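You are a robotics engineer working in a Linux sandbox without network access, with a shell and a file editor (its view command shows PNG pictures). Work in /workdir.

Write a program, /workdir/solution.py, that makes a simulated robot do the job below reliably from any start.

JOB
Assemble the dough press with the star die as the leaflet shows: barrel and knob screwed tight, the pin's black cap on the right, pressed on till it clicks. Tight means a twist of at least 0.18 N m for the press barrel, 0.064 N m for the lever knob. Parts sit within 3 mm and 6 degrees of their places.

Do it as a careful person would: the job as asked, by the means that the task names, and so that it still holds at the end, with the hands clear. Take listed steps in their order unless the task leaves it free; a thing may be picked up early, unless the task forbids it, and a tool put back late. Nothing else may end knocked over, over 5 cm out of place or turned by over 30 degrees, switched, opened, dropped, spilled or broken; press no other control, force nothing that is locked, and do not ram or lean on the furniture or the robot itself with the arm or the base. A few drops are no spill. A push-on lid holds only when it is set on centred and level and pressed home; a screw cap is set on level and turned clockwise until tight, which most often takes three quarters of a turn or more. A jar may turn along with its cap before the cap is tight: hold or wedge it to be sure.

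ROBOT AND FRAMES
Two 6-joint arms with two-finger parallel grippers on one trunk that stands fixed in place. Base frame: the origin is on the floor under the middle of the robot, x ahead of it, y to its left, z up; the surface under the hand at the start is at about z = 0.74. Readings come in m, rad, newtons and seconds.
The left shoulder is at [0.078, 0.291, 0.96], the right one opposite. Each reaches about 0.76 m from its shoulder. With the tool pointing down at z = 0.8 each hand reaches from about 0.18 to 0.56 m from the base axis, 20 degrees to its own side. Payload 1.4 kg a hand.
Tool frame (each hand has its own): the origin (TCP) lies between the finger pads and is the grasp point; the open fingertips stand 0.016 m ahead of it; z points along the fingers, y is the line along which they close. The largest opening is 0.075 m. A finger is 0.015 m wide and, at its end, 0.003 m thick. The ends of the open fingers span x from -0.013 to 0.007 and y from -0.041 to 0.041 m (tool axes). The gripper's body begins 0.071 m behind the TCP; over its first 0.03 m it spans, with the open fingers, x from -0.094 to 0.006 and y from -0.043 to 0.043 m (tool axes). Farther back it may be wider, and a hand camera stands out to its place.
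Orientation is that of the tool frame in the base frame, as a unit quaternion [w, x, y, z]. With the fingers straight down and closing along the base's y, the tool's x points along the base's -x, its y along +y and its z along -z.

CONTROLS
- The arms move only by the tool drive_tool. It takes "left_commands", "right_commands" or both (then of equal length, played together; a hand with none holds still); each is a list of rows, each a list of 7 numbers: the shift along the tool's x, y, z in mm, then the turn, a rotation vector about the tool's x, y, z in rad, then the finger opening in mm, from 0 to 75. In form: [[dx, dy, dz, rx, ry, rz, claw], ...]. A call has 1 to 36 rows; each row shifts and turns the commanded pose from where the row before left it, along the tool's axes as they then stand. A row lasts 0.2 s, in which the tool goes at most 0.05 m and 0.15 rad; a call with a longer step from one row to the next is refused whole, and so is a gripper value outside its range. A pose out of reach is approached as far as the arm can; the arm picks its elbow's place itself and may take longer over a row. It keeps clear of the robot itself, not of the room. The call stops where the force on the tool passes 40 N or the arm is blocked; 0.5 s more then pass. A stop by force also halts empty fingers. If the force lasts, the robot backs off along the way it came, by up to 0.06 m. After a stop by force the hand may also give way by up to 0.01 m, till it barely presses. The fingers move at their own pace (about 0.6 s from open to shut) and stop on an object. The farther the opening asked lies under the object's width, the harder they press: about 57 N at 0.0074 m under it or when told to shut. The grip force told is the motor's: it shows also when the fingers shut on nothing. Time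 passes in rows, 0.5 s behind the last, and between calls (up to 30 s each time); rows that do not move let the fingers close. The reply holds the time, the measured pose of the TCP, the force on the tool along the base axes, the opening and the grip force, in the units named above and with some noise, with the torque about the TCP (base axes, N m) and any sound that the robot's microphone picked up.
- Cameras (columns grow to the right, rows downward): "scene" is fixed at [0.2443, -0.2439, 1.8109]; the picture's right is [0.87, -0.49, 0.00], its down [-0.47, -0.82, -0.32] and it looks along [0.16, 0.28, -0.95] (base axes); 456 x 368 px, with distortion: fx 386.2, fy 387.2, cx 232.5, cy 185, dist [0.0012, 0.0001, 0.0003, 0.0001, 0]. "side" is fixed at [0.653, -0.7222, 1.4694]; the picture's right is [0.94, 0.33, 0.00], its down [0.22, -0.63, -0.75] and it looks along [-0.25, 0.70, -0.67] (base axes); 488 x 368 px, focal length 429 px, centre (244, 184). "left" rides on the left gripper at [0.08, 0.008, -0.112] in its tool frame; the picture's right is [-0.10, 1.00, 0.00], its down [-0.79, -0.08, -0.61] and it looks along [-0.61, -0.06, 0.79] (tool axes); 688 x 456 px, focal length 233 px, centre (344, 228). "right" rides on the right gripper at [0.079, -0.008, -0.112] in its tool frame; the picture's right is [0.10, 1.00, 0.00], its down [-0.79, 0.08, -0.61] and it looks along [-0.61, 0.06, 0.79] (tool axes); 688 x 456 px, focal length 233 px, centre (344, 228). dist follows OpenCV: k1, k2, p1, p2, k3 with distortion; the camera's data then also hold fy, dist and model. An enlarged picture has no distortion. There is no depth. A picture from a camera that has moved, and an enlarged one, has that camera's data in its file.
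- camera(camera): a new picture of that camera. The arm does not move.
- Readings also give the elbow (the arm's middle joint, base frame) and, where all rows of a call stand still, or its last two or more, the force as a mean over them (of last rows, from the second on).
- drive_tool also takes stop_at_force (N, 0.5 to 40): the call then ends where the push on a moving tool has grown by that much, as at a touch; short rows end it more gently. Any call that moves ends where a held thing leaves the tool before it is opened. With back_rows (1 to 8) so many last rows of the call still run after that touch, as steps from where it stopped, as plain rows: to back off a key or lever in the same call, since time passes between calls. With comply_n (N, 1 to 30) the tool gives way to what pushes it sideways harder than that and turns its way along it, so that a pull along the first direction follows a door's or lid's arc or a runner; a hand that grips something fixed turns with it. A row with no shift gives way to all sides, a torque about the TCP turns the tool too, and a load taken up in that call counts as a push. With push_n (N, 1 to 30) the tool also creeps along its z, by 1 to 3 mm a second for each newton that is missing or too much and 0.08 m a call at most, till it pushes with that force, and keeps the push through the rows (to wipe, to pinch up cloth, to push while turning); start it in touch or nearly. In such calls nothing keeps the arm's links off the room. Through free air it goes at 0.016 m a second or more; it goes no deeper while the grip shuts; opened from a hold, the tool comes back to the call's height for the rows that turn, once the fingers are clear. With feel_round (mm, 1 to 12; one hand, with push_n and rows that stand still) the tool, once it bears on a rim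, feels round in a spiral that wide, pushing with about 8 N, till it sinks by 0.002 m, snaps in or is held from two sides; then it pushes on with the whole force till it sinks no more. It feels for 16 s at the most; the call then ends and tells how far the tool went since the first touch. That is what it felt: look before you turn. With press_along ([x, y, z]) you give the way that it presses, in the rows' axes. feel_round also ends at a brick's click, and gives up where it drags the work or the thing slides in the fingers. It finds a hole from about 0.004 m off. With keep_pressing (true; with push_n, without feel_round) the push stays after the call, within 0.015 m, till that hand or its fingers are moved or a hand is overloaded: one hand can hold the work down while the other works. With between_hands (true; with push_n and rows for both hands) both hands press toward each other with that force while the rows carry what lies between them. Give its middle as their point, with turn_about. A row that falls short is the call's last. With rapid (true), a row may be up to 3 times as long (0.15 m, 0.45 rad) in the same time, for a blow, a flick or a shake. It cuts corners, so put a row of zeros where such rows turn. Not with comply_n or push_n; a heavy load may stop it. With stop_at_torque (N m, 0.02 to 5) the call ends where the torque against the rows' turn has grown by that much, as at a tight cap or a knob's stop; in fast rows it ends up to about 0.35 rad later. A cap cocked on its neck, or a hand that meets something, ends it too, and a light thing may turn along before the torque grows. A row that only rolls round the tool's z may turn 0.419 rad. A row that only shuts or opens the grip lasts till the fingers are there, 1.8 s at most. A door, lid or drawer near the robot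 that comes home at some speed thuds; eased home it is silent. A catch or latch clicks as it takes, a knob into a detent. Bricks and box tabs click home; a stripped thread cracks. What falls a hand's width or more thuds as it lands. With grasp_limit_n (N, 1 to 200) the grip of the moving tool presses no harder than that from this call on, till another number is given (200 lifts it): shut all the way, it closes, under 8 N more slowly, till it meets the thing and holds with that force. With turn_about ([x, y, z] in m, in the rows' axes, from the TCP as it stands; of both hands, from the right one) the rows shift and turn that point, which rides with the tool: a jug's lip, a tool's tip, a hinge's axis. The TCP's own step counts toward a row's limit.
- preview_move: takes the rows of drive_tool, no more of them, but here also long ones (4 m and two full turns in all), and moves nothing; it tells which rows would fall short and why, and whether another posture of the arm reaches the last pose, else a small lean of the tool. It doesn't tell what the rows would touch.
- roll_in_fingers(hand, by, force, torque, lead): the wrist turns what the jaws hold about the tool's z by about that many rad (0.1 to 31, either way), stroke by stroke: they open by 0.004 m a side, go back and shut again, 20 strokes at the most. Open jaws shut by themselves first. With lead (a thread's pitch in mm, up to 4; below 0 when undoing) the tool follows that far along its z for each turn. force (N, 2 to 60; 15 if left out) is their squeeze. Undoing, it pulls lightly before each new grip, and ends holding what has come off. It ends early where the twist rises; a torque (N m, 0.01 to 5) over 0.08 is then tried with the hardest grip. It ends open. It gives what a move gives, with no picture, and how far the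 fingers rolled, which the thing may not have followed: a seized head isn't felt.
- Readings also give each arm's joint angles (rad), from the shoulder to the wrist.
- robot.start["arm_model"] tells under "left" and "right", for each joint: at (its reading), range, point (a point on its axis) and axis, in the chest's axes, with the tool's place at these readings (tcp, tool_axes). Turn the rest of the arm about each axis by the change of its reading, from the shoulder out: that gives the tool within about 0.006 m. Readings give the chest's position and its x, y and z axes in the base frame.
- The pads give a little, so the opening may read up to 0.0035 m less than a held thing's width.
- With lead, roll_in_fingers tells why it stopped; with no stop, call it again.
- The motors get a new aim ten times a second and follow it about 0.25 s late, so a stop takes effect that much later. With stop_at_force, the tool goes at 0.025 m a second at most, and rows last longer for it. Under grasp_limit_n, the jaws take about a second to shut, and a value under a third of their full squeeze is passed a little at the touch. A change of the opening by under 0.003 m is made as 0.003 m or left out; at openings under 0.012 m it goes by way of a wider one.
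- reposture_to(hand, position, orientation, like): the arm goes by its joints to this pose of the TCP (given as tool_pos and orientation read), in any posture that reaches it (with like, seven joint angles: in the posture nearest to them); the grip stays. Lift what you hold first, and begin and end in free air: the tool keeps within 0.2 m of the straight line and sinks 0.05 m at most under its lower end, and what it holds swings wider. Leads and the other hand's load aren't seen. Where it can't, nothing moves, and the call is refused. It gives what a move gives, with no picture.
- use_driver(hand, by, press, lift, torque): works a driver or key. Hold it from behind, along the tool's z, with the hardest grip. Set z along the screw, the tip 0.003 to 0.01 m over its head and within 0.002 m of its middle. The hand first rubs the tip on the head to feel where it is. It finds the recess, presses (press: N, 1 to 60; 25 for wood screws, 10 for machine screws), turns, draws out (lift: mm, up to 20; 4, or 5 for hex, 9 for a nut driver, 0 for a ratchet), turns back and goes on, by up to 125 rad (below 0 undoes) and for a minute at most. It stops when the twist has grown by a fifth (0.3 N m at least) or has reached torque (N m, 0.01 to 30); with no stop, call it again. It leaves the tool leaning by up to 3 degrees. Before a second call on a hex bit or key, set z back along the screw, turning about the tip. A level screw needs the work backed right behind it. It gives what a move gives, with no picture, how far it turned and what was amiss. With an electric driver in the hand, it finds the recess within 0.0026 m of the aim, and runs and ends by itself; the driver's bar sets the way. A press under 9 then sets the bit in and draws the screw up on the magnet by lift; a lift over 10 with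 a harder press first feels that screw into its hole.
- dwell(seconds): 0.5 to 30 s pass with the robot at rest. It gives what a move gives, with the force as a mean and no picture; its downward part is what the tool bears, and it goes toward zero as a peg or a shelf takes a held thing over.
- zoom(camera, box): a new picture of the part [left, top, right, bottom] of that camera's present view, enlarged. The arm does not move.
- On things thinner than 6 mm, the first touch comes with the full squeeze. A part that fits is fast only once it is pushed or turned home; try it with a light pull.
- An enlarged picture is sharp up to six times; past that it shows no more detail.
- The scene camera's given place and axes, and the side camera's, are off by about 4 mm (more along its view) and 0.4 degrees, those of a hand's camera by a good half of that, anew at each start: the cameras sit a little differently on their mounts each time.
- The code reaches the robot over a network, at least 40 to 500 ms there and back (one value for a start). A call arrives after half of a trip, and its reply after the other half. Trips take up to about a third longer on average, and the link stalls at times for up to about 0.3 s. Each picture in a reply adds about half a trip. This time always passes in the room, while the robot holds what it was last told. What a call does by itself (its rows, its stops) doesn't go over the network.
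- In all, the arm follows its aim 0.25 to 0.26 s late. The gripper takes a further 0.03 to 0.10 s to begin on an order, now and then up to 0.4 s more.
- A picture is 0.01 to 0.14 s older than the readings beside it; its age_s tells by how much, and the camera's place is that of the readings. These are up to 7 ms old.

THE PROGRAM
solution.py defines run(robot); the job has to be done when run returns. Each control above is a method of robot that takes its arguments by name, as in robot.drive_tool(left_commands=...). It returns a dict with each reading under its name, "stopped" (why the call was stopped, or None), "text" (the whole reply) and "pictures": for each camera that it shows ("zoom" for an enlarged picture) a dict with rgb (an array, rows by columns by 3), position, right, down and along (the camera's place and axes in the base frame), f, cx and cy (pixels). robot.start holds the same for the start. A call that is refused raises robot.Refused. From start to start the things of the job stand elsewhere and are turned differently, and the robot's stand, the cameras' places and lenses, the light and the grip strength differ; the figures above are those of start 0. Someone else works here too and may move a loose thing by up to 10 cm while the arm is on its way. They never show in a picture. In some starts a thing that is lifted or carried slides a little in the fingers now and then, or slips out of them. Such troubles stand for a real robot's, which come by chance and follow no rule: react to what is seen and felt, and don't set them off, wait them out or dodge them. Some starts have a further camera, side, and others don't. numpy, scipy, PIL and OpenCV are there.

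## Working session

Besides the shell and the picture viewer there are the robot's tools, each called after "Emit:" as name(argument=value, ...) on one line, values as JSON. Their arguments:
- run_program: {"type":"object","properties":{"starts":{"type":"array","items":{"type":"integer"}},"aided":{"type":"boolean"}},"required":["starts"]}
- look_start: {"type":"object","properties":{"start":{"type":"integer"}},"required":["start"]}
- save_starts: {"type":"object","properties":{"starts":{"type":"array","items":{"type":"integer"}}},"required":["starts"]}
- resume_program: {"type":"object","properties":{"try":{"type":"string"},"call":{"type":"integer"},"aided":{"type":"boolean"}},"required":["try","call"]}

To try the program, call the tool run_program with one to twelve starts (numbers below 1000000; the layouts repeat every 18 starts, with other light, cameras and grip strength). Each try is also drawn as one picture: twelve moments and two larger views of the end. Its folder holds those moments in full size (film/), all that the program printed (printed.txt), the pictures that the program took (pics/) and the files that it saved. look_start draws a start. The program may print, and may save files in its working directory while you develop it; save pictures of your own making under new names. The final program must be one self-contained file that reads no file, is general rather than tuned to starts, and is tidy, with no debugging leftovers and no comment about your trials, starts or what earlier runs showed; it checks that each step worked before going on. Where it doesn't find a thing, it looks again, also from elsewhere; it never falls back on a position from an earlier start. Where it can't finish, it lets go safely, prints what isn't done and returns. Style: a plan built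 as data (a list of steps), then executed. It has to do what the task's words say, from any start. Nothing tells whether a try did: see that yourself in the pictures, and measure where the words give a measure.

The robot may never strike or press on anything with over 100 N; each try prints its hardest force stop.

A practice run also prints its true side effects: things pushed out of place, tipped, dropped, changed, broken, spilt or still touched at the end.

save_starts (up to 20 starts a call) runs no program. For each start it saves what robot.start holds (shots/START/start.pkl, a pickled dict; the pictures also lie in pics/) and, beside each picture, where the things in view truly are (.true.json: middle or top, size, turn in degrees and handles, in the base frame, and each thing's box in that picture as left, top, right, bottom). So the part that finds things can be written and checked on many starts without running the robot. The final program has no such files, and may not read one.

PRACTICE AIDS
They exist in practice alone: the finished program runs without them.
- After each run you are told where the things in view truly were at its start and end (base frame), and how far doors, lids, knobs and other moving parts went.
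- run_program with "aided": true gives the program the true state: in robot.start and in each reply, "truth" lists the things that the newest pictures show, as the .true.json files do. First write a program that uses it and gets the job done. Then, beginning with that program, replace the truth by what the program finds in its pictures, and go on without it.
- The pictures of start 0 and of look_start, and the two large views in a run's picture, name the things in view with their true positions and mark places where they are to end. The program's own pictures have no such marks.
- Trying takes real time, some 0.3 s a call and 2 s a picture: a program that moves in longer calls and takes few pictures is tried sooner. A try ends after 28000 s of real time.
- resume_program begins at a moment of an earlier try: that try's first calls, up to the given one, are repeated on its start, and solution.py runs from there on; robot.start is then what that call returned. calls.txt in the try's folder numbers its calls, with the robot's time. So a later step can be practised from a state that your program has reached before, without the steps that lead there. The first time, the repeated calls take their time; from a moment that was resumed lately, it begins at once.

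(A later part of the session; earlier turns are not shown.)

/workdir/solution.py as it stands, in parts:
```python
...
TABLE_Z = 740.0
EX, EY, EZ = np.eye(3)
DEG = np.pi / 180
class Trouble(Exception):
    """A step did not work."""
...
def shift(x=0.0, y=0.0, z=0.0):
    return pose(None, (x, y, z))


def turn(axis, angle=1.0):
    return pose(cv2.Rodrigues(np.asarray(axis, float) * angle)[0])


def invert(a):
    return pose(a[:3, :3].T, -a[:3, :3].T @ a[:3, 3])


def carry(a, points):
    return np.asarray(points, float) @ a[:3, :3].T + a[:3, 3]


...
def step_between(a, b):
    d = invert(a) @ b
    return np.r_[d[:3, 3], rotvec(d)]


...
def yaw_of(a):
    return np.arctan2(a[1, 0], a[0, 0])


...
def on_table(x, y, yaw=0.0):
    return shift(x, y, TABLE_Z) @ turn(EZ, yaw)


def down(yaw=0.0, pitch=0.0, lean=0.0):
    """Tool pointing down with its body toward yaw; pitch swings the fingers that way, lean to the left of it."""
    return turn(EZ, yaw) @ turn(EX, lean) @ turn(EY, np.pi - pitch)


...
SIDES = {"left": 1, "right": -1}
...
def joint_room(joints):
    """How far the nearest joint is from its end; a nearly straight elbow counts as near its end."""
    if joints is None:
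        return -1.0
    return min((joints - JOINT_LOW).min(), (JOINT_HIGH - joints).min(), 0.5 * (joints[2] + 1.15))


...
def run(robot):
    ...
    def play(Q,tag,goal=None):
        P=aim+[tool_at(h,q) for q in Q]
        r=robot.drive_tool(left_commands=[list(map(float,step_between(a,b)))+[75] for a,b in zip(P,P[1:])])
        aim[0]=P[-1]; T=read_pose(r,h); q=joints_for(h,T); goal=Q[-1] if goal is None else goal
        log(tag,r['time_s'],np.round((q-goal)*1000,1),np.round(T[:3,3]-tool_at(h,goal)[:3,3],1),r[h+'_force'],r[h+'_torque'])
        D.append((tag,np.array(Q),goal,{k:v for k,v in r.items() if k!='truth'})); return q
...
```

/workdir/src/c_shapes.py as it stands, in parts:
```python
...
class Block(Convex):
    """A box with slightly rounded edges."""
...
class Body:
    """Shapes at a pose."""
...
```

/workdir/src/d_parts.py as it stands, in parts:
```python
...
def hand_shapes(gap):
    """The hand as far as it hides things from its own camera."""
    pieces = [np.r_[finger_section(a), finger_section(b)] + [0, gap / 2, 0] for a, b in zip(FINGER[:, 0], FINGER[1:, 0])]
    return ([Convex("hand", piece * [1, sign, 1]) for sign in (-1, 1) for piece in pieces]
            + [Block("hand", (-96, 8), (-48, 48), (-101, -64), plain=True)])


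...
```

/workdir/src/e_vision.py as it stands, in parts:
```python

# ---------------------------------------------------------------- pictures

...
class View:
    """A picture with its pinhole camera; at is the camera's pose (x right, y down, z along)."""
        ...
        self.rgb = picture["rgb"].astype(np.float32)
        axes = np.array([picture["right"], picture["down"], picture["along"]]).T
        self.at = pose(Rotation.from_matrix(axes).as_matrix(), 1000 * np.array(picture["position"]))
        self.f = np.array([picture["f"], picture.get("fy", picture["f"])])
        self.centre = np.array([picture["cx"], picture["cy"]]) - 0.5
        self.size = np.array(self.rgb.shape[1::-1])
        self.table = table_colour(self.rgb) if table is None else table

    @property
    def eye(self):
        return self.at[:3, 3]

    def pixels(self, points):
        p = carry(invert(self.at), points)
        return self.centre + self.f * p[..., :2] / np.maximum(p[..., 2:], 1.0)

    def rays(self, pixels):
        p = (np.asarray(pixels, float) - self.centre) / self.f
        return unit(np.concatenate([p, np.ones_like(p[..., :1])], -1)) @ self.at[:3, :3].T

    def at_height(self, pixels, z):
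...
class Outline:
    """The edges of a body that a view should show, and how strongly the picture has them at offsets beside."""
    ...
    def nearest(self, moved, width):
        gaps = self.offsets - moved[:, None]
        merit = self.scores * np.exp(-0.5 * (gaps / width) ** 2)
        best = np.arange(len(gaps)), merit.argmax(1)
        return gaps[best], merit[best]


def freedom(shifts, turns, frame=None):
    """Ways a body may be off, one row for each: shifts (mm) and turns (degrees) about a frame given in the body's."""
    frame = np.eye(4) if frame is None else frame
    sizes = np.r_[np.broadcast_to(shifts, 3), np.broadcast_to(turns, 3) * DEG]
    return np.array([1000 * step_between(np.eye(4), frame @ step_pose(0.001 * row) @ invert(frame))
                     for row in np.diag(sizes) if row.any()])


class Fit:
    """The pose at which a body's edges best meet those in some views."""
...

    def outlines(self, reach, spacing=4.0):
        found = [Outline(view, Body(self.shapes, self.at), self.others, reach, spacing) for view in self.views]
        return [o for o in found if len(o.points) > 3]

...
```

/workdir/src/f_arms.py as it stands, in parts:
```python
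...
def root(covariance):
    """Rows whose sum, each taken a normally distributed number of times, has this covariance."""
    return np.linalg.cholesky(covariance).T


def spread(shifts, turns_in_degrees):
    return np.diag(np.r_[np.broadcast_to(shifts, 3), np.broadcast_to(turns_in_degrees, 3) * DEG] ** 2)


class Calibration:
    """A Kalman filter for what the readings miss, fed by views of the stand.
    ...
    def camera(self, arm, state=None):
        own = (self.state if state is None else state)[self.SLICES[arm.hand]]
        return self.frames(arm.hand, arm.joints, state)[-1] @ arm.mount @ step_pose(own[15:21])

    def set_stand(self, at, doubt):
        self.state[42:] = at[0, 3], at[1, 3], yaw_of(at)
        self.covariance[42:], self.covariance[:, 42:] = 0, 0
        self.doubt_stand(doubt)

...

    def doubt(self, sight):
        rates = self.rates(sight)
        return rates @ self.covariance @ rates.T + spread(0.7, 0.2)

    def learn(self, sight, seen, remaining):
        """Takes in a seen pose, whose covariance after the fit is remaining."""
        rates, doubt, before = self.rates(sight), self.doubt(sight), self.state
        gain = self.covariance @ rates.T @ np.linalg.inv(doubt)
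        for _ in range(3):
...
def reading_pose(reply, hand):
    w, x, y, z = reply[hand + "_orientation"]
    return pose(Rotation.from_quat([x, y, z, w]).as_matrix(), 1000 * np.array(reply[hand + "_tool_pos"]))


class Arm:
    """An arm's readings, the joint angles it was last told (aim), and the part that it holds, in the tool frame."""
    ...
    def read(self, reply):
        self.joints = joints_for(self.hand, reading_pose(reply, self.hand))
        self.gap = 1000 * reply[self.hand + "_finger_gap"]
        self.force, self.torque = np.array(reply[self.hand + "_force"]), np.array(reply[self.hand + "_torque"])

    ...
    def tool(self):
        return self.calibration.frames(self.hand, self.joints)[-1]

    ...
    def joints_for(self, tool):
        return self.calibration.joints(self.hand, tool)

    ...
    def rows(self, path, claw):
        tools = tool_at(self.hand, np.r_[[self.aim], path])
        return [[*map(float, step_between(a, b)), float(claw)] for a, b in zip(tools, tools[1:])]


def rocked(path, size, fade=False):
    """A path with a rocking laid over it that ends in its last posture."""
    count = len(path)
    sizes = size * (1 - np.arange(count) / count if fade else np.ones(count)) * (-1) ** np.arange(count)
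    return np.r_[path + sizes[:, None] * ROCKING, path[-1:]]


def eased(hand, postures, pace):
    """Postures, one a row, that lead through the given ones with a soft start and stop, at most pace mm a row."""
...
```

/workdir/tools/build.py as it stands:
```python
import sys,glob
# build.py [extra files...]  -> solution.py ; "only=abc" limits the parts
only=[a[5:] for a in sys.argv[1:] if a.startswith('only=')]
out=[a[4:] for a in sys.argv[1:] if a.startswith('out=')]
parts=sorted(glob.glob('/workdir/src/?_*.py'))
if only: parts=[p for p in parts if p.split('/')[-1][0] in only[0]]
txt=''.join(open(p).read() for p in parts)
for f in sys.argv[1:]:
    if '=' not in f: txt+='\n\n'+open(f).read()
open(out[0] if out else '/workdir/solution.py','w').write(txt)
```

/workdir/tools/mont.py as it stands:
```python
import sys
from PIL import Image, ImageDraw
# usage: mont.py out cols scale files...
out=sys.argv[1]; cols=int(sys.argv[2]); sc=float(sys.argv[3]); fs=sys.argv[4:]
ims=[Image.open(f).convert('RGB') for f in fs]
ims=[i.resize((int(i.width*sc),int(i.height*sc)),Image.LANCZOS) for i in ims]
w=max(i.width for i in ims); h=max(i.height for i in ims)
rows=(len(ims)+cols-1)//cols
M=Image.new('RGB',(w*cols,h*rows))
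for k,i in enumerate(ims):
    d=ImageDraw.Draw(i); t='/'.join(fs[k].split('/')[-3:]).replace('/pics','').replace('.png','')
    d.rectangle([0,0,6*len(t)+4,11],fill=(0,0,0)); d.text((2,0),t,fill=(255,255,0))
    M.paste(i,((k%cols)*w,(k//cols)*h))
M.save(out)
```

```bash
cd /workdir && python3 - <<'E'
p='src/f_arms.py'; s=open(p).read()
s=s.replace('''    def doubt(self, sight):
        rates = self.rates(sight)
        return rates @ self.covariance @ rates.T + spread(0.7, 0.2)

    def learn(self, sight, seen, remaining):
        """Takes in a seen pose, whose covariance after the fit is remaining."""
        rates, doubt, before = self.rates(sight), self.doubt(sight), self.state
''','''    def doubt(self, sight):
        rates = self.rates(sight)
        return rates @ self.covariance @ rates.T + spread(0.7, 0.2)

    def learn(self, sight, seen, doubt, remaining):
        """Takes in a seen pose, whose covariance was doubt before the fit and is remaining after it."""
        rates, before = self.rates(sight), self.state
''')
open(p,'w').write(s)
p='src/e_vision.py'; s=open(p).read()
s=s.replace('''    def outlines(self, reach, spacing=4.0):''','''    @property
    def remaining(self):
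        return self.modes.T @ self.covariance @ self.modes

    def outlines(self, reach, spacing=4.0):''')
open(p,'w').write(s)
E
cat > src/g_cell.py <<'E'


# ---------------------------------------------------------------- moving and looking

class Cell:
    """The robot and what it knows of the things before it."""

    def __init__(self, robot):
        self.robot, self.calibration = robot, Calibration()
        self.arms = {hand: Arm(hand, robot.start, self.calibration) for hand in SIDES}
        self.table_colours = {name: View(picture).table for name, picture in robot.start["pictures"].items()}
        self.loose, self.mounted, self.clutter = {}, {}, []
        self.random, self.heard = np.random.default_rng(0), ""

    @property
    def stand(self):
        return self.calibration.stand()

    def other(self, arm):
        return next(other for other in self.arms.values() if other is not arm)

    def bodies(self, without=()):
        """The parts that no hand holds. Loose ones are known in the base frame, mounted ones in the stand's."""
        poses = {"stand": self.stand, **self.loose, **{name: self.stand @ at for name, at in self.mounted.items()}}
        held = [arm.part for arm in self.arms.values()]
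        return [Body(SHAPES[name], at) for name, at in poses.items() if name not in without and name not in held]

    def clearance(self, arm, joints, gap=None, load=None, without=(), alone=False):
        """For each posture, the free space to the things around and that to the table."""
        balls = arm.balls(joints, gap, load)
        flat = balls.reshape(-1, 4)
        things = self.bodies(without) + self.clutter + [ROOM] + ([] if alone else [self.other(arm)])
        gaps = np.min([thing.gaps(flat) for thing in things], 0).reshape(balls.shape[:2])
        return gaps.min(1), (balls[..., 2] - balls[..., 3]).min(1) - TABLE_Z

    # ------------------------------------------------------------ moves

    def drive(self, paths, **options):
        """Plays postures for one arm or both, a row each; returns why it was stopped, if it was."""
        count = max(map(len, paths.values()))
        paths = {arm: np.r_[path, np.repeat(path[-1:], count - len(path), 0)] for arm, path in paths.items()}
        if any(joint_room(path).min() < -0.1 for path in paths.values()):
            raise Trouble("a move leads out of reach")
        for first in range(0, count, 36):
            pieces = {arm: path[first:first + 36] for arm, path in paths.items()}
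            reply = self.robot.drive_tool(**{arm.hand + "_commands": arm.rows(piece, arm.claw) for arm, piece in pieces.items()},
                                          **options)
            self.take_in(reply)
            for arm, piece in pieces.items():
                arm.aim = arm.joints if reply["stopped"] else piece[-1]
            if reply["stopped"]:
                return reply["stopped"]
        return None

    def take_in(self, reply):
        self.heard += reply["text"]
        for arm in self.arms.values():
            if arm.hand + "_tool_pos" in reply:
                arm.read(reply)

    def move(self, arm, path, **options):
        stopped = self.drive({arm: np.asarray(path)}, **options)
        if stopped:
            raise Trouble(f"the {arm.hand} arm was stopped: {stopped}")

    def settle(self, arm, tool=None, pace=12.0, size=0.024):
        """Goes straight to a pose and rocks the joints free there; what is left of the error is taken as the aim's."""
        path = [arm.aim] if tool is None else arm.line(tool, pace)
        self.move(arm, np.r_[path, rocked(np.tile(path[-1], (8, 1)), size, fade=True)])
        arm.aim = arm.aim + 0.6 * (arm.joints - arm.aim)

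    def set_claw(self, arm, claw, **options):
        arm.claw = claw
        self.drive({arm: np.array([arm.aim])}, **options)

    def is_free(self, arm, postures, ends):
        """Whether a path keeps its distance, which may be less near its ends."""
        path = np.r_[postures[:1], eased(arm.hand, postures, 14.0)]
        if joint_room(path).min() < min(0.02, joint_room(postures[[0, -1]]).min() - 1e-6):
            return False
        way = 14.0 * np.arange(len(path))
        need = np.minimum(np.minimum(ends[0] + 0.1 * way, ends[1] + 0.1 * way[::-1]) - 3, 16)
        return all((np.minimum(*self.clearance(arm, path[i::4], load=arm.load)) >= need[i::4]).all()
                   for i in range(min(4, len(path))))

    def route(self, arm, goal):
        """Postures to pass through on a free way to a goal posture."""
        ends = np.minimum(*self.clearance(arm, np.array([arm.aim, goal]), load=arm.load))
        if self.is_free(arm, np.array([arm.aim, goal]), ends):
            return np.array([arm.aim, goal])
        for count, size in ((1, 0.12), (2, 0.12), (1, 0.3), (2, 0.25), (3, 0.3), (2, 0.5)):
            shares = np.sort(self.random.uniform(-0.1, 1.1, (150, count, 1)), 1).clip(0, 1)
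            vias = arm.aim + shares * (goal - arm.aim) + size * (self.random.normal(size=(150, count, 6)) - [0, 0.8, 0, 0.6, 0, 0])
            routes = sorted((np.r_[[arm.aim], via, [goal]] for via in vias if joint_room(via).min() > 0.05),
                            key=lambda postures: np.linalg.norm(np.diff(postures, axis=0) * [2, 2, 1.5, 1, 1, 0.7], axis=1).sum())
            for postures in routes[:70]:
                if (np.minimum(*self.clearance(arm, postures[1:-1], load=arm.load)).min() > 18
                        and self.is_free(arm, postures, ends)):
                    return postures
        raise Trouble(f"no free way for the {arm.hand} arm")

    def travel(self, arm, tool, pace=42.0):
        goal = arm.joints_for(tool)
        if joint_room(goal) < 0:
            raise Trouble("a place is out of reach")
        self.move(arm, eased(arm.hand, self.route(arm, goal), pace))

    # ------------------------------------------------------------ looks

    def picture(self, camera, whole=None, points=None, most=3.0):
        """A new view from a camera; given its whole view and some points, enlarged on these."""
        if points is not None:
            pixels = whole.pixels(points)
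            low, high = np.clip(pixels.min(0), 0, whole.size), np.clip(pixels.max(0), 0, whole.size)
            size = whole.size * max(((high - low) / whole.size).max(), 1 / most)
            if size[0] < 0.85 * whole.size[0]:
                corner = np.clip((low + high - size) / 2, 0, whole.size - size)
                box = [int(v) for v in (*corner, *(corner + size))]
                return View(self.robot.zoom(camera=camera, box=box)["pictures"]["zoom"], self.table_colours[camera])
        return View(self.robot.camera(camera=camera)["pictures"][camera], self.table_colours[camera])

    def blank_view(self, arm):
        view = View(self.robot.start["pictures"][arm.hand], self.table_colours[arm.hand])
        view.at = self.calibration.camera(arm)
        return view

    def look(self, arm, bodies=None, margin=12.0, most=3.0):
        """A view from a hand's camera, enlarged on some bodies."""
        points = None
        if bodies:
            corners = np.concatenate([body.corners() for body in bodies])
            points = np.concatenate([corners + step for step in margin * np.r_[np.eye(3), -np.eye(3)]])
        view = self.picture(arm.hand, self.blank_view(arm), points, most)
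        view.at = self.calibration.camera(arm)
        return view

    def hiding(self, without):
        """All that may hide a part from a camera."""
        hands = [Body(hand_shapes(arm.gap), arm.tool) for arm in self.arms.values()]
        loads = [Body(arm.load.shapes, arm.tool @ arm.load.at) for arm in self.arms.values() if arm.load and arm.part not in without]
        return self.bodies(without) + hands + loads

    def sight(self, arm, view, shapes, place, own_doubt, without, least=0.45):
        """Fits shapes whose pose is a function of the calibration's state, and learns from it. Returns the pose or None."""
        def relative(state):
            return invert(self.calibration.camera(arm, state)) @ place(state)

        view.at = self.calibration.camera(arm)
        doubt = self.calibration.doubt(relative) + own_doubt
        fit = Fit([view], Body(shapes, place(self.calibration.state)), root(doubt), self.hiding(without))
        if fit.support < least or fit.count < 15:
            return None
        seen = invert(view.at) @ fit.at
        self.calibration.learn(relative, seen, doubt, fit.remaining)
        view.at = self.calibration.camera(arm)
        return view.at @ seen

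    def see_stand(self, arm, view=None):
        view = view or self.look(arm, [Body(SHAPES["stand"], self.stand)])
        return self.sight(arm, view, SHAPES["stand"], self.calibration.stand, 0, ["stand"])

    def see_loose(self, arm, name, doubt=5.0, view=None):
        at = self.loose[name]
        view = view or self.look(arm, [Body(SHAPES[name], at)], 2.5 * doubt + 6)
        middle = on_table(*Body(SHAPES[name], at).corners().mean(0)[:2])
        modes = freedom((doubt, doubt, 0), (0, 0, doubt), invert(at) @ middle)
        seen = self.sight(arm, view, SHAPES[name], lambda state: at, modes.T @ modes, [name])
        if seen is not None:
            moved = seen @ invert(at) @ middle
            self.loose[name] = on_table(*moved[:2, 3], yaw_of(moved)) @ invert(middle) @ at
        return seen

    def see_load(self, arm, view=None, doubt=1.0):
        """Measures how the held part sits in the fingers; False if it is not seen there."""
        body = Body(arm.load.shapes, arm.tool @ arm.load.at)
        view = view or self.look(arm, [body], 6 * doubt + 4)
        view.at = self.calibration.camera(arm)
        modes = freedom(np.array([2 * doubt, 1.5, 2 * doubt]), (0.7, 2 * doubt, 0.7), invert(arm.load.at))
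        fit = Fit([view], body, modes, self.hiding([arm.part]))
        if fit.support < 0.4:
            return False
        arm.load.at = invert(arm.tool) @ fit.at
        return True
E
cat > exp/dev.py <<'E'
import pickle, time, os, sys, traceback
from PIL import Image
np.set_printoptions(precision=2,suppress=True,linewidth=200)
LOG=open('log.txt','w')
T0=time.time(); NOW=[0.0]; CALLS=[0]; TRUTH={}
def log(*a): print(f'[{CALLS[0]} {NOW[0]:.0f}s]',*a,file=LOG,flush=True)
def v6(v): return np.array(v)*[1,1,1,1/DEG,1/DEG,1/DEG]
NAMES={'stand':'press stand','dish':'catch dish','die':'star die','barrel':'press barrel','piston':'press piston','lever':'press lever','block':'pin block','cap':'pin cap','knob':'lever knob','pin':'pivot pin'}
class Spy:
    def __init__(s,r):
        s.r=r; s.start=r.start; s.Refused=r.Refused; s.take(r.start)
    def take(s,rep):
        if 'time_s' in rep: NOW[0]=rep['time_s']
        for t in rep.get('truth') or []: TRUTH[t['name']]=t
    def __getattr__(s,n):
        f=getattr(s.r,n)
        def call(**k):
            CALLS[0]+=1; rep=f(**k); s.take(rep); s.last=rep
            if rep.get('stopped'): log('STOP',n,rep['stopped'])
            for line in rep.get('text','').split('\n'):
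                if n not in('camera','zoom') and line.split(':')[0].split('_')[0] not in('left','right','time','chest position','chest axes','truth') and line.strip(): log('  text:',line[:300])
            return rep
        return call
def true_pose(name,truth=None):
    t=(truth or TRUTH).get(NAMES[name])
    if t is None: return None
    c=np.array(t['centre'])*1000; yaw=t['yaw']*DEG
    if name=='barrel' and t['tilt']>45:
        return shift(c[0],c[1],TABLE_Z+25.6)@turn(EZ,yaw)@turn(EY,93*DEG)@shift(z=-35)
    if name=='pin': return on_table(c[0],c[1])@shift(z=5)
    return on_table(c[0],c[1],yaw)
def from_truth(cell):
    cell.calibration.set_stand(true_pose('stand'),1.0)
    for n in NAMES:
        if n!='stand' and true_pose(n) is not None: cell.loose[n]=true_pose(n)
    for n in ('noodle die','salt dough tub','play colour box'):
        t=TRUTH.get(n)
        if t:
            a,b,c=np.array(t['size'])*1000; cell.clutter.append(Body([Block('white',(-a/2,a/2),(-b/2,b/2),(0,c))],on_table(*np.array(t['centre'][:2])*1000,t['yaw']*DEG)))
def draw(view,bodies,others=(),scale=1):
    im=cv2.resize(view.rgb,None,fx=scale,fy=scale,interpolation=cv2.INTER_CUBIC).clip(0,255).astype(np.uint8)
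    for b in bodies:
        o=Outline(view,b,list(others),4,4.0)
        if not len(o.points): continue
        g,m=o.nearest(np.zeros(len(o.points)),1.5)
        for p,mm,w in zip(o.pixels,m,o.worth):
            c=((0,255,0) if w==1 else (0,255,255)) if mm>0.25 else (255,0,255)
            cv2.circle(im,tuple(np.rint(((p+.5)*scale-.5)*16).astype(int)),14,c,-1,cv2.LINE_AA,4)
    return im
os.makedirs('fits',exist_ok=True); NFIT=[0]; QUIET=[False]
_fit=Fit.__init__
def fit_init(s,views,body,modes,others=(),*a,**k):
    _fit(s,views,body,modes,others,*a,**k)
    if QUIET[0]: return
    name=next((n for n,sh in SHAPES.items() if sh is body.shapes),'x'); NFIT[0]+=1
    tag=f'{NFIT[0]:03d}_{name}'
    log('   fit',tag,f'sup {s.support:.2f} n {s.count} f {views[0].f[0]:.0f}','moved',v6(step_between(body.at,s.at)).round(1),'sd',v6(np.sqrt(np.diag(s.remaining))).round(1))
    Image.fromarray(draw(views[0],[Body(body.shapes,s.at)],others)).save(f'fits/{tag}.jpg',quality=88)
    v=views[0]
    pickle.dump(dict(rgb=v.rgb.astype(np.uint8),at=v.at,f=v.f,centre=v.centre,table=v.table,name=name,guess=body.at,modes=modes,result=s.at,
        others=[(next((n for n,sh in SHAPES.items() if sh is o.shapes),None) or ('hand',float(o.shapes[-2].corners[:,1].min()*2)),o.at) for o in others]),open(f'fits/{tag}.pkl','wb'))
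Fit.__init__=fit_init
def save(cell,tag):
    d=dict(state=cell.calibration.state,cov=cell.calibration.covariance,loose=cell.loose,mounted=cell.mounted,tc=cell.table_colours,truth=TRUTH,calls=CALLS[0],
           clutter=[(c.shapes[0].low,c.shapes[0].high,c.at) if isinstance(c,Body) else c.__dict__ for c in cell.clutter],
           pics={k:{**p,'rgb':p['rgb']} for k,p in cell.robot.start['pictures'].items()},
           arms={h:dict(aim=a.aim,claw=a.claw,part=a.part,load=None if a.load is None else a.load.at,mount=a.mount,joints=a.joints,gap=a.gap) for h,a in cell.arms.items()},last=cell.robot.last if False else None,start={k:v for k,v in cell.robot.start.items() if k!='pictures'})
    pickle.dump(d,open(f'cp_{tag}.pkl','wb')); log('CHECKPOINT',tag,'call',CALLS[0])
def restore(robot,path,cls):
    d=pickle.load(open(path,'rb')); robot.start={**d['start'],'pictures':d['pics']}; cell=cls(robot); CALLS[0]=d['calls']; TRUTH.update(d['truth'])
    cell.calibration.state,cell.calibration.covariance,cell.loose,cell.mounted,cell.table_colours=d['state'],d['cov'],d['loose'],d['mounted'],d['tc']
    for c in d['clutter']:
        if isinstance(c,tuple): cell.clutter.append(Body([Block('white',*zip(c[0],c[1]))],c[2]))
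        else: o=Clutter.__new__(Clutter); o.__dict__.update(c); cell.clutter.append(o)
    for h,a in d['arms'].items():
        arm=cell.arms[h]; arm.aim,arm.claw,arm.part,arm.mount,arm.joints,arm.gap=a['aim'],a['claw'],a['part'],a['mount'],a['joints'],a['gap']
        arm.load=None if a['load'] is None else Body(SHAPES[a['part']],a['load'])
    return cell
E
cat > exp/e3.py <<'E'
def lookouts(cell,arm,target):
    out=[]
    heading=np.arctan2(target[1]-300*SIDES[arm.hand],target[0]-60)
    for dy,pitch,lean,d in itertools.product(np.arange(-60,61,20),np.arange(0,71,10),(-20,0,20),(110,150,200,250)):
        out.append(shift(*target)@down(heading+dy*DEG,pitch*DEG,lean*DEG)@shift(20,0,-d))
    out=np.array(out); q=arm.joints_for(out); out=out[joint_room(q)>0.15]; return out
def run(robot):
    robot=Spy(robot); cell=Cell(robot); from_truth(cell)
    for arm in cell.arms.values(): cell.travel(arm,shift(230,SIDES[arm.hand]*330,1010)@down(0,5*DEG))
    for arm in cell.arms.values():
        c=lookouts(cell,arm,carry(cell.stand,[0,10,70])); q=arm.joints_for(c)
        ok=np.minimum(*cell.clearance(arm,q))>24; c,q=c[ok],q[ok]; log(len(c))
        seen=[np.median(q,0)]
        for k in range(4):
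            d=np.min([np.linalg.norm(q-s,axis=1) for s in seen],0); i=d.argmin() if k==0 else d.argmax(); seen.append(q[i])
            cell.travel(arm,c[i]); r=cell.see_stand(arm); log(arm.hand,q[i],r is not None,v6(step_between(cell.stand,r)) if r is not None else '')
        log(cell.calibration.state[cell.calibration.SLICES[arm.hand]])
        cell.travel(arm,shift(230,SIDES[arm.hand]*330,1010)@down(0,5*DEG))
    save(cell,'cal')
    arm=cell.arms['left']
    spots=[(x,y) for x in range(300,520,20) for y in range(100,400,20)]
    for pitch in (25,):
        c=np.array([shift(x,y,TABLE_Z+30)@down(0,pitch*DEG)@shift(z=-16) for x,y in spots]); q=arm.joints_for(c); ok=joint_room(q)>0.2; c,q=c[ok],q[ok]
        g=cell.clearance(arm,arm.joints_for(shift(z=-30)@c),gap=0)[0]; i=np.argmax(g+c[:,0,3]*1e-3); G=c[i]; log(G[:3,3],g[i])
        arm.claw=0; cell.travel(arm,shift(z=50)@G); cell.settle(arm,G)
        def rep(tag):
            J=jacobian(arm.hand,arm.joints,arm.tool[:3,3])
            log(tag,'tip z',carry(arm.tool,[2,0,16])[2].round(1),'dq',((arm.aim-arm.joints)*1000).round(1),'tau',(J.T@np.r_[arm.force,arm.torque]),'F',arm.force,'dp',(arm.goal-arm.tool)[:3,3])
        rep('above')
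        for k in range(1,8):
            cell.settle(arm,shift(z=-10*k)@G,size=0.018); rep(f'press {k}') if 0 else None
            if k==2: break
        base=arm.goal
        for k in range(1,8):
            p=arm.line(shift(z=-8*k)@base); cell.move(arm,np.r_[p,rocked(np.tile(p[-1],(4,1)),0.018,True)]); rep(f'press {k}')
            if abs(arm.force[2])>22: break
        cell.move(arm,arm.line(G)); cell.settle(arm); rep('back')
        a=arm.aim.copy(); st=cell.drive({arm:arm.line(shift(z=-50)@G,5)},stop_at_force=5); rep('stop'); log(st)
        cell.move(arm,arm.line(G)); p=arm.aim; cell.move(arm,rocked(np.tile(p,(8,1)),0.024,True)); rep('resync')
        cell.settle(arm,shift(z=-27)@G); rep('near')
        cell.drive({arm:np.tile(arm.aim,(15,1))},push_n=10,press_along=list(map(float,arm.tool[:3,:3].T@-EZ))); rep('push')
        cell.drive({arm:np.tile(arm.aim,(2,1))}); rep('after push')
        cell.move(arm,arm.line(G)); p=arm.aim; cell.move(arm,rocked(np.tile(p,(8,1)),0.024,True)); rep('resync')
        cell.move(arm,arm.line(shift(z=50)@G))
    log('real',time.time()-T0)
E
python3 tools/build.py exp/dev.py exp/e3.py && python3 -c "
import ast;ast.parse(open('solution.py').read())"
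```

```text
(no output)
```

Emit:
run_program(starts=[0], aided=true)

```text
start 0: the program ran to its end; ended at 99 s after 41 calls; force stops 0; side effects: none; picture: runs/007_start0/film.png
truly, at the start (base frame, m): press stand middle [0.488, 0.072, 0.837], turned -90.0 degrees; catch dish middle [0.634, 0.193, 0.751], turned 121.0 degrees; star die middle [0.325, -0.003, 0.747], turned 147.0 degrees; press piston middle [0.591, -0.231, 0.777], turned -70.0 degrees; press lever middle [0.308, 0.255, 0.756], turned 178.0 degrees; pivot pin middle [0.418, 0.215, 0.78], turned 63.0 degrees; press barrel middle [0.585, -0.085, 0.766], turned 24.0 degrees; pin cap middle [0.438, -0.214, 0.749], turned -80.0 degrees; lever knob middle [0.456, -0.069, 0.757], turned 126.0 degrees; salt dough tub middle [0.358, -0.38, 0.771], turned -78.0 degrees; pin block middle [0.418, 0.215, 0.762], turned -117.0 degrees; brown carton left bottom flap middle [0.323, -0.565, 0.748], turned to 0.0 degrees (shut 90.0, open 0.0); brown carton front bottom flap middle [0.319, -0.595, 0.742], turned to 0.0 degrees (shut 90.0, open 0.0); brown carton left wall middle [0.403, -0.565, 0.748], turned to 2.0 degrees (shut 90.0, open 0.0); play colour box middle [0.483, -0.375, 0.765], turned -97.0 degrees; brown carton middle [0.403, -0.595, 0.742], turned -90.0 degrees
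truly, at the end (base frame, m): press stand middle [0.488, 0.072, 0.837], turned -90.0 degrees; catch dish middle [0.634, 0.193, 0.751], turned 121.0 degrees; star die middle [0.325, -0.003, 0.747], turned 147.0 degrees; press piston middle [0.591, -0.231, 0.777], turned -70.0 degrees; press lever middle [0.308, 0.255, 0.756], turned 178.0 degrees; pivot pin middle [0.418, 0.215, 0.78], turned 63.0 degrees; press barrel middle [0.585, -0.085, 0.766], turned 24.0 degrees; pin cap middle [0.438, -0.214, 0.749], turned -80.0 degrees; lever knob middle [0.456, -0.069, 0.757], turned 126.0 degrees; pin block middle [0.418, 0.215, 0.762], turned -117.0 degrees; salt dough tub middle [0.358, -0.38, 0.771], turned -78.0 degrees; noodle die middle [0.328, -0.15, 0.747], turned 90.0 degrees; play colour box middle [0.483, -0.375, 0.765], turned -97.0 degrees; brown carton left bottom flap middle [0.323, -0.565, 0.748], turned to 0.0 degrees (shut 90.0, open 0.0); brown carton front bottom flap middle [0.319, -0.595, 0.742], turned to 0.0 degrees (shut 90.0, open 0.0); brown carton left wall middle [0.403, -0.565, 0.748], turned to 2.0 degrees (shut 90.0, open 0.0)
truly, parts that move: brown carton left bottom flap turns from 90 (shut) to 0 (open) degrees: 0 at the start, 0 to 0 on the way, 0 at the end; brown carton front bottom flap turns from 90 (shut) to 0 (open) degrees: 0 at the start, 0 to 0 on the way, 0 at the end; brown carton left wall turns from 90 (shut) to 0 (open) degrees: 2 at the start, 2 to 2 on the way, 2 at the end; door lever turns from 0 (shut) to 40 (open) degrees: -0 at the start, -0 to -0 on the way, -0 at the end; brown carton left top flap turns from 90 (shut) to 0 (open) degrees: 0 at the start, 0 to 0 on the way, 0 at the end
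```

```bash
cd /workdir && cut -c1-260 runs/007_start0/log.txt; python3 tools/mont.py view/a.png 4 0.5 runs/007_start0/fits/*.jpg
```

```text
[1 2s]   text: left joints allow a turn about the tool's z of: [2.094, -2.443]
[2 4s]   text: right joints allow a turn about the tool's z of: [2.443, -2.094]
[2 4s] 369
[3 6s]   text: left joints allow a turn about the tool's z of: [2.094, -2.094]
[4 6s]    fit 001_stand sup 0.85 n 667 f 369 moved [13.4 10.2 17.6  3.8 -2.4  1.3] sd [0.2 0.2 0.3 0.2 0.1 0.1]
[4 6s] left [-0.48  0.21  0.27  0.57  0.   -0.  ] True [-0.02 -0.14 -0.04  0.11 -0.03  0.02]
[5 10s]   text: left joints allow a turn about the tool's z of: [0.175, -4.014]
[6 10s]    fit 002_stand sup 0.71 n 703 f 531 moved [-3.9 -2.7 -5.4 -0.4 -0.2  0.2] sd [0.4 0.2 0.1 0.1 0.1 0.2]
[6 10s] left [ 0.18  0.77 -0.28  1.31 -1.03  1.84] True [-0.05 -0.06 -0.23  0.01 -0.12  0.01]
[7 17s]   text: left joints allow a turn about the tool's z of: [4.014, 0.0]
[8 17s]    fit 003_stand sup 0.80 n 659 f 430 moved [ 5.7  0.4  9.5  0.7 -0.2 -0.5] sd [0.3 0.4 0.2 0.1 0.1 0.1]
[8 17s] left [-1.14  0.77 -0.28  1.31  1.03 -1.84] True [-0.13 -0.14  1.44 -0.25 -0.1   0.11]
[9 23s]   text: left joints allow a turn about the tool's z of: [0.698, -3.491]
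[10 23s]    fit 004_stand sup 0.57 n 549 f 565 moved [ 1.9 -4.9 -2.4 -0.4 -0.4  0.1] sd [0.5 0.3 0.1 0.1 0.1 0.2]
[10 23s] left [ 0.24  0.24  0.98 -0.34 -1.14  1.21] True [ 0.3   0.01 -0.26  0.09 -0.18  0.08]
[10 23s] [ 0.01  0.01  0.01  0.06 -0.02  0.03 -0.01 -0.   -0.   -0.01  0.    0.   13.2  -0.44  1.38  0.2   0.16  2.87  0.01 -0.    0.  ]
[11 28s]   text: left joints allow a turn about the tool's z of: [2.094, -2.443]
[11 28s] 298
[12 31s]   text: right joints allow a turn about the tool's z of: [2.094, -2.094]
[13 31s]    fit 005_stand sup 0.90 n 698 f 347 moved [-6.5 -3.9 -0.2 -2.3  2.9 -2.4] sd [0.2 0.2 0.2 0.1 0.1 0.1]
[13 31s] right [ 0.7   0.46  0.2   0.21 -0.    0.  ] True [ 0.01  0.01 -0.01 -0.02  0.03 -0.01]
[14 35s]   text: right joints allow a turn about the tool's z of: [4.014, -0.175]
[15 35s]    fit 006_stand sup 0.80 n 620 f 559 moved [ 3.  -3.1 -4.3 -0.3 -0.1 -0.4] sd [0.4 0.2 0.1 0.1 0.1 0.2]
[15 35s] right [ 0.04  0.63 -0.09  0.94  1.08 -1.86] True [-0.02 -0.11 -0.31  0.04  0.12 -0.06]
[16 41s]   text: right joints allow a turn about the tool's z of: [0.524, -0.524]
[17 41s]    fit 007_stand sup 0.71 n 635 f 392 moved [-2.5  2.5 12.   1.   0.1  0.5] sd [0.2 0.4 0.2 0.1 0.1 0.1]
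[17 41s] right [ 1.11  0.97 -0.72  1.17 -0.86  1.38] True [ 0.31 -0.02  0.66 -0.06 -0.06  0.05]
[18 46s]   text: right joints allow a turn about the tool's z of: [2.618, -1.396]
[19 46s]    fit 008_stand sup 0.62 n 743 f 660 moved [-0.6  1.2 -6.9 -0.6  0.  -0.3] sd [0.5 0.4 0.1 0.1 0.1 0.2]
[19 46s] right [ 0.32  0.07  1.32 -1.    0.57 -0.59] True [-0.05  0.14 -0.32 -0.01  0.13 -0.13]
[19 46s] [ 0.01  0.01  0.01 -0.02 -0.02 -0.06  0.    0.02  0.   -0.    0.    0.01 -0.21  0.27  5.15 -1.83  1.94 -0.33  0.   -0.   -0.  ]
[20 50s]   text: right joints allow a turn about the tool's z of: [2.269, -2.094]
[20 50s] CHECKPOINT cal call 20
[20 50s] [493.24 280.   784.5 ] 25.0
[21 52s]   text: left joints allow a turn about the tool's z of: [2.094, -1.92]
[22 56s]   text: left joints allow a turn about the tool's z of: [2.094, -1.92]
[22 56s] above tip z 769.3 dq [ 0.1  0.6 -0.6 -0.4  0.8  0.4] tau [ 0.18  0.27  0.05 -0.03  0.08  0.03] F [ 0.5  0.4 -0.8] dp [ 0.26  0.18 -0.05]
[23 59s]   text: left joints allow a turn about the tool's z of: [2.094, -1.92]
[24 62s]   text: left joints allow a turn about the tool's z of: [2.094, -1.92]
[25 64s]   text: left joints allow a turn about the tool's z of: [2.094, -1.92]
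[25 64s] press 1 tip z 743.6 dq [ 0.3  3.4  6.1 -4.9  0.2 -2.2] tau [-0.23  0.08  0.02  0.   -0.09 -0.02] F [ 0.1 -0.5 -0.2] dp [-2.04  0.17 -2.52]
[26 66s]   text: left joints allow a turn about the tool's z of: [2.094, -1.92]
[26 66s] press 2 tip z 740.5 dq [  2.7  17.    5.6 -12.2  -4.3   3.1] tau [-0.45 -2.05 -0.97 -0.15 -0.12 -0.04] F [-1.  -1.   5.5] dp [-3.02  0.71 -7.42]
[27 68s]   text: left joints allow a turn about the tool's z of: [2.094, -1.92]
[27 68s] press 3 tip z 739.4 dq [  0.2  35.7   9.8 -36.7   1.9  -1.9] tau [-0.13 -3.57 -1.16  0.15 -0.05  0.  ] F [-3.4 -0.1 10.6] dp [ -3.1    0.46 -14.36]
[28 70s]   text: left joints allow a turn about the tool's z of: [2.094, -1.92]
[28 70s] press 4 tip z 738.6 dq [  0.3  55.7  12.6 -61.4   4.4  -3.2] tau [ 0.08 -5.06 -1.48  0.3   0.08  0.01] F [-5.4  0.4 15.2] dp [ -2.98   0.86 -21.49]
[29 72s]   text: left joints allow a turn about the tool's z of: [2.094, -1.92]
[29 72s] press 5 tip z 737.8 dq [ -0.7  76.3  14.3 -84.4   2.5  -2.6] tau [-0.09 -6.59 -1.64  0.59  0.05 -0.01] F [-8.   0.1 20.3] dp [ -3.17   0.18 -28.7 ]
[30 73s]   text: left joints allow a turn about the tool's z of: [2.094, -1.92]
[30 73s] press 6 tip z 736.7 dq [   1.    94.2   20.8 -113.    -0.    -1.5] tau [-0.16 -8.2  -2.15  0.66  0.05  0.04] F [-9.5  0.1 25. ] dp [ -3.64   0.54 -35.66]
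[31 76s]   text: left joints allow a turn about the tool's z of: [2.094, -1.92]
[32 78s]   text: left joints allow a turn about the tool's z of: [2.094, -1.92]
[32 78s] back tip z 765.3 dq [ 1.2 -2.8 -1.5 -0.6 -1.3 -0.7] tau [ 0.31 -0.36 -0.44 -0.2   0.11  0.08] F [0.8 0.8 0.6] dp [1.25 0.16 1.51]
[33 81s] STOP drive_tool stopped in row 10 (left hand): the force on the tool changed by as much as was asked; the commanded pose now lies on the row's line, as far along as the tool got
[33 81s]   text: left joints allow a turn about the tool's z of: [2.094, -1.92]
[33 81s]   text: stopped in row 10 (left hand): the force on the tool changed by as much as was asked; the commanded pose now lies on the row's line, as far along as the tool got
[33 81s] stop tip z 741.1 dq [0. 0. 0. 0. 0. 0.] tau [-0.45 -0.15  0.09  0.11 -0.18 -0.06] F [-0.7 -1.   0.7] dp [0. 0. 0.]
[33 81s] stopped in row 10 (left hand): the force on the tool changed by as much as was asked; the commanded pose now lies on the row's line, as far along as the tool got
[34 82s]   text: left joints allow a turn about the tool's z of: [2.094, -1.92]
[35 85s]   text: left joints allow a turn about the tool's z of: [2.094, -1.92]
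[35 85s] resync tip z 764.8 dq [ -0.5 -10.5  -1.1   2.    0.5   2. ] tau [-0.15  0.14  0.18  0.09 -0.04  0.  ] F [-0.3 -0.3 -0.2] dp [ 1.84 -0.13  4.33]
[36 88s]   text: left joints allow a turn about the tool's z of: [2.094, -1.92]
[36 88s] near tip z 741.3 dq [ 0.2 -0.4 -1.5  2.8  0.9 -0.4] tau [0.13 0.61 0.48 0.18 0.07 0.01] F [-0.3  0.3 -1.3] dp [0.05 0.21 0.34]
[37 92s]   text: left joints allow a turn about the tool's z of: [2.094, -1.92]
[37 92s] push tip z 739.2 dq [-0.6 -7.3 -0.9 11.1  0.6  0.8] tau [ 0.04 -3.22 -0.22  0.67  0.07  0.04] F [-6.   0.4 10.9] dp [-0.72 -0.08  2.47]
[38 93s]   text: left joints allow a turn about the tool's z of: [2.094, -1.92]
[38 93s] after push tip z 739.2 dq [-0.6 -7.3 -0.9 11.1  0.6  0.8] tau [-0.21 -3.31 -0.1   0.8  -0.07  0.01] F [-6.6 -0.1 11.5] dp [-0.72 -0.08  2.47]
[39 94s]   text: left joints allow a turn about the tool's z of: [2.094, -1.92]
[40 97s]   text: left joints allow a turn about the tool's z of: [2.094, -1.92]
[40 97s] resync tip z 745.7 dq [ -0.7 -64.3  -6.1  62.6  -1.5   1.3] tau [ 0.36 -0.19 -0.19 -0.1   0.13 -0.02] F [0.3 0.7 0.3] dp [-0.19 -0.46 23.42]
[41 99s]   text: left joints allow a turn about the tool's z of: [2.094, -1.92]
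[41 99s] real 140.71022939682007
```

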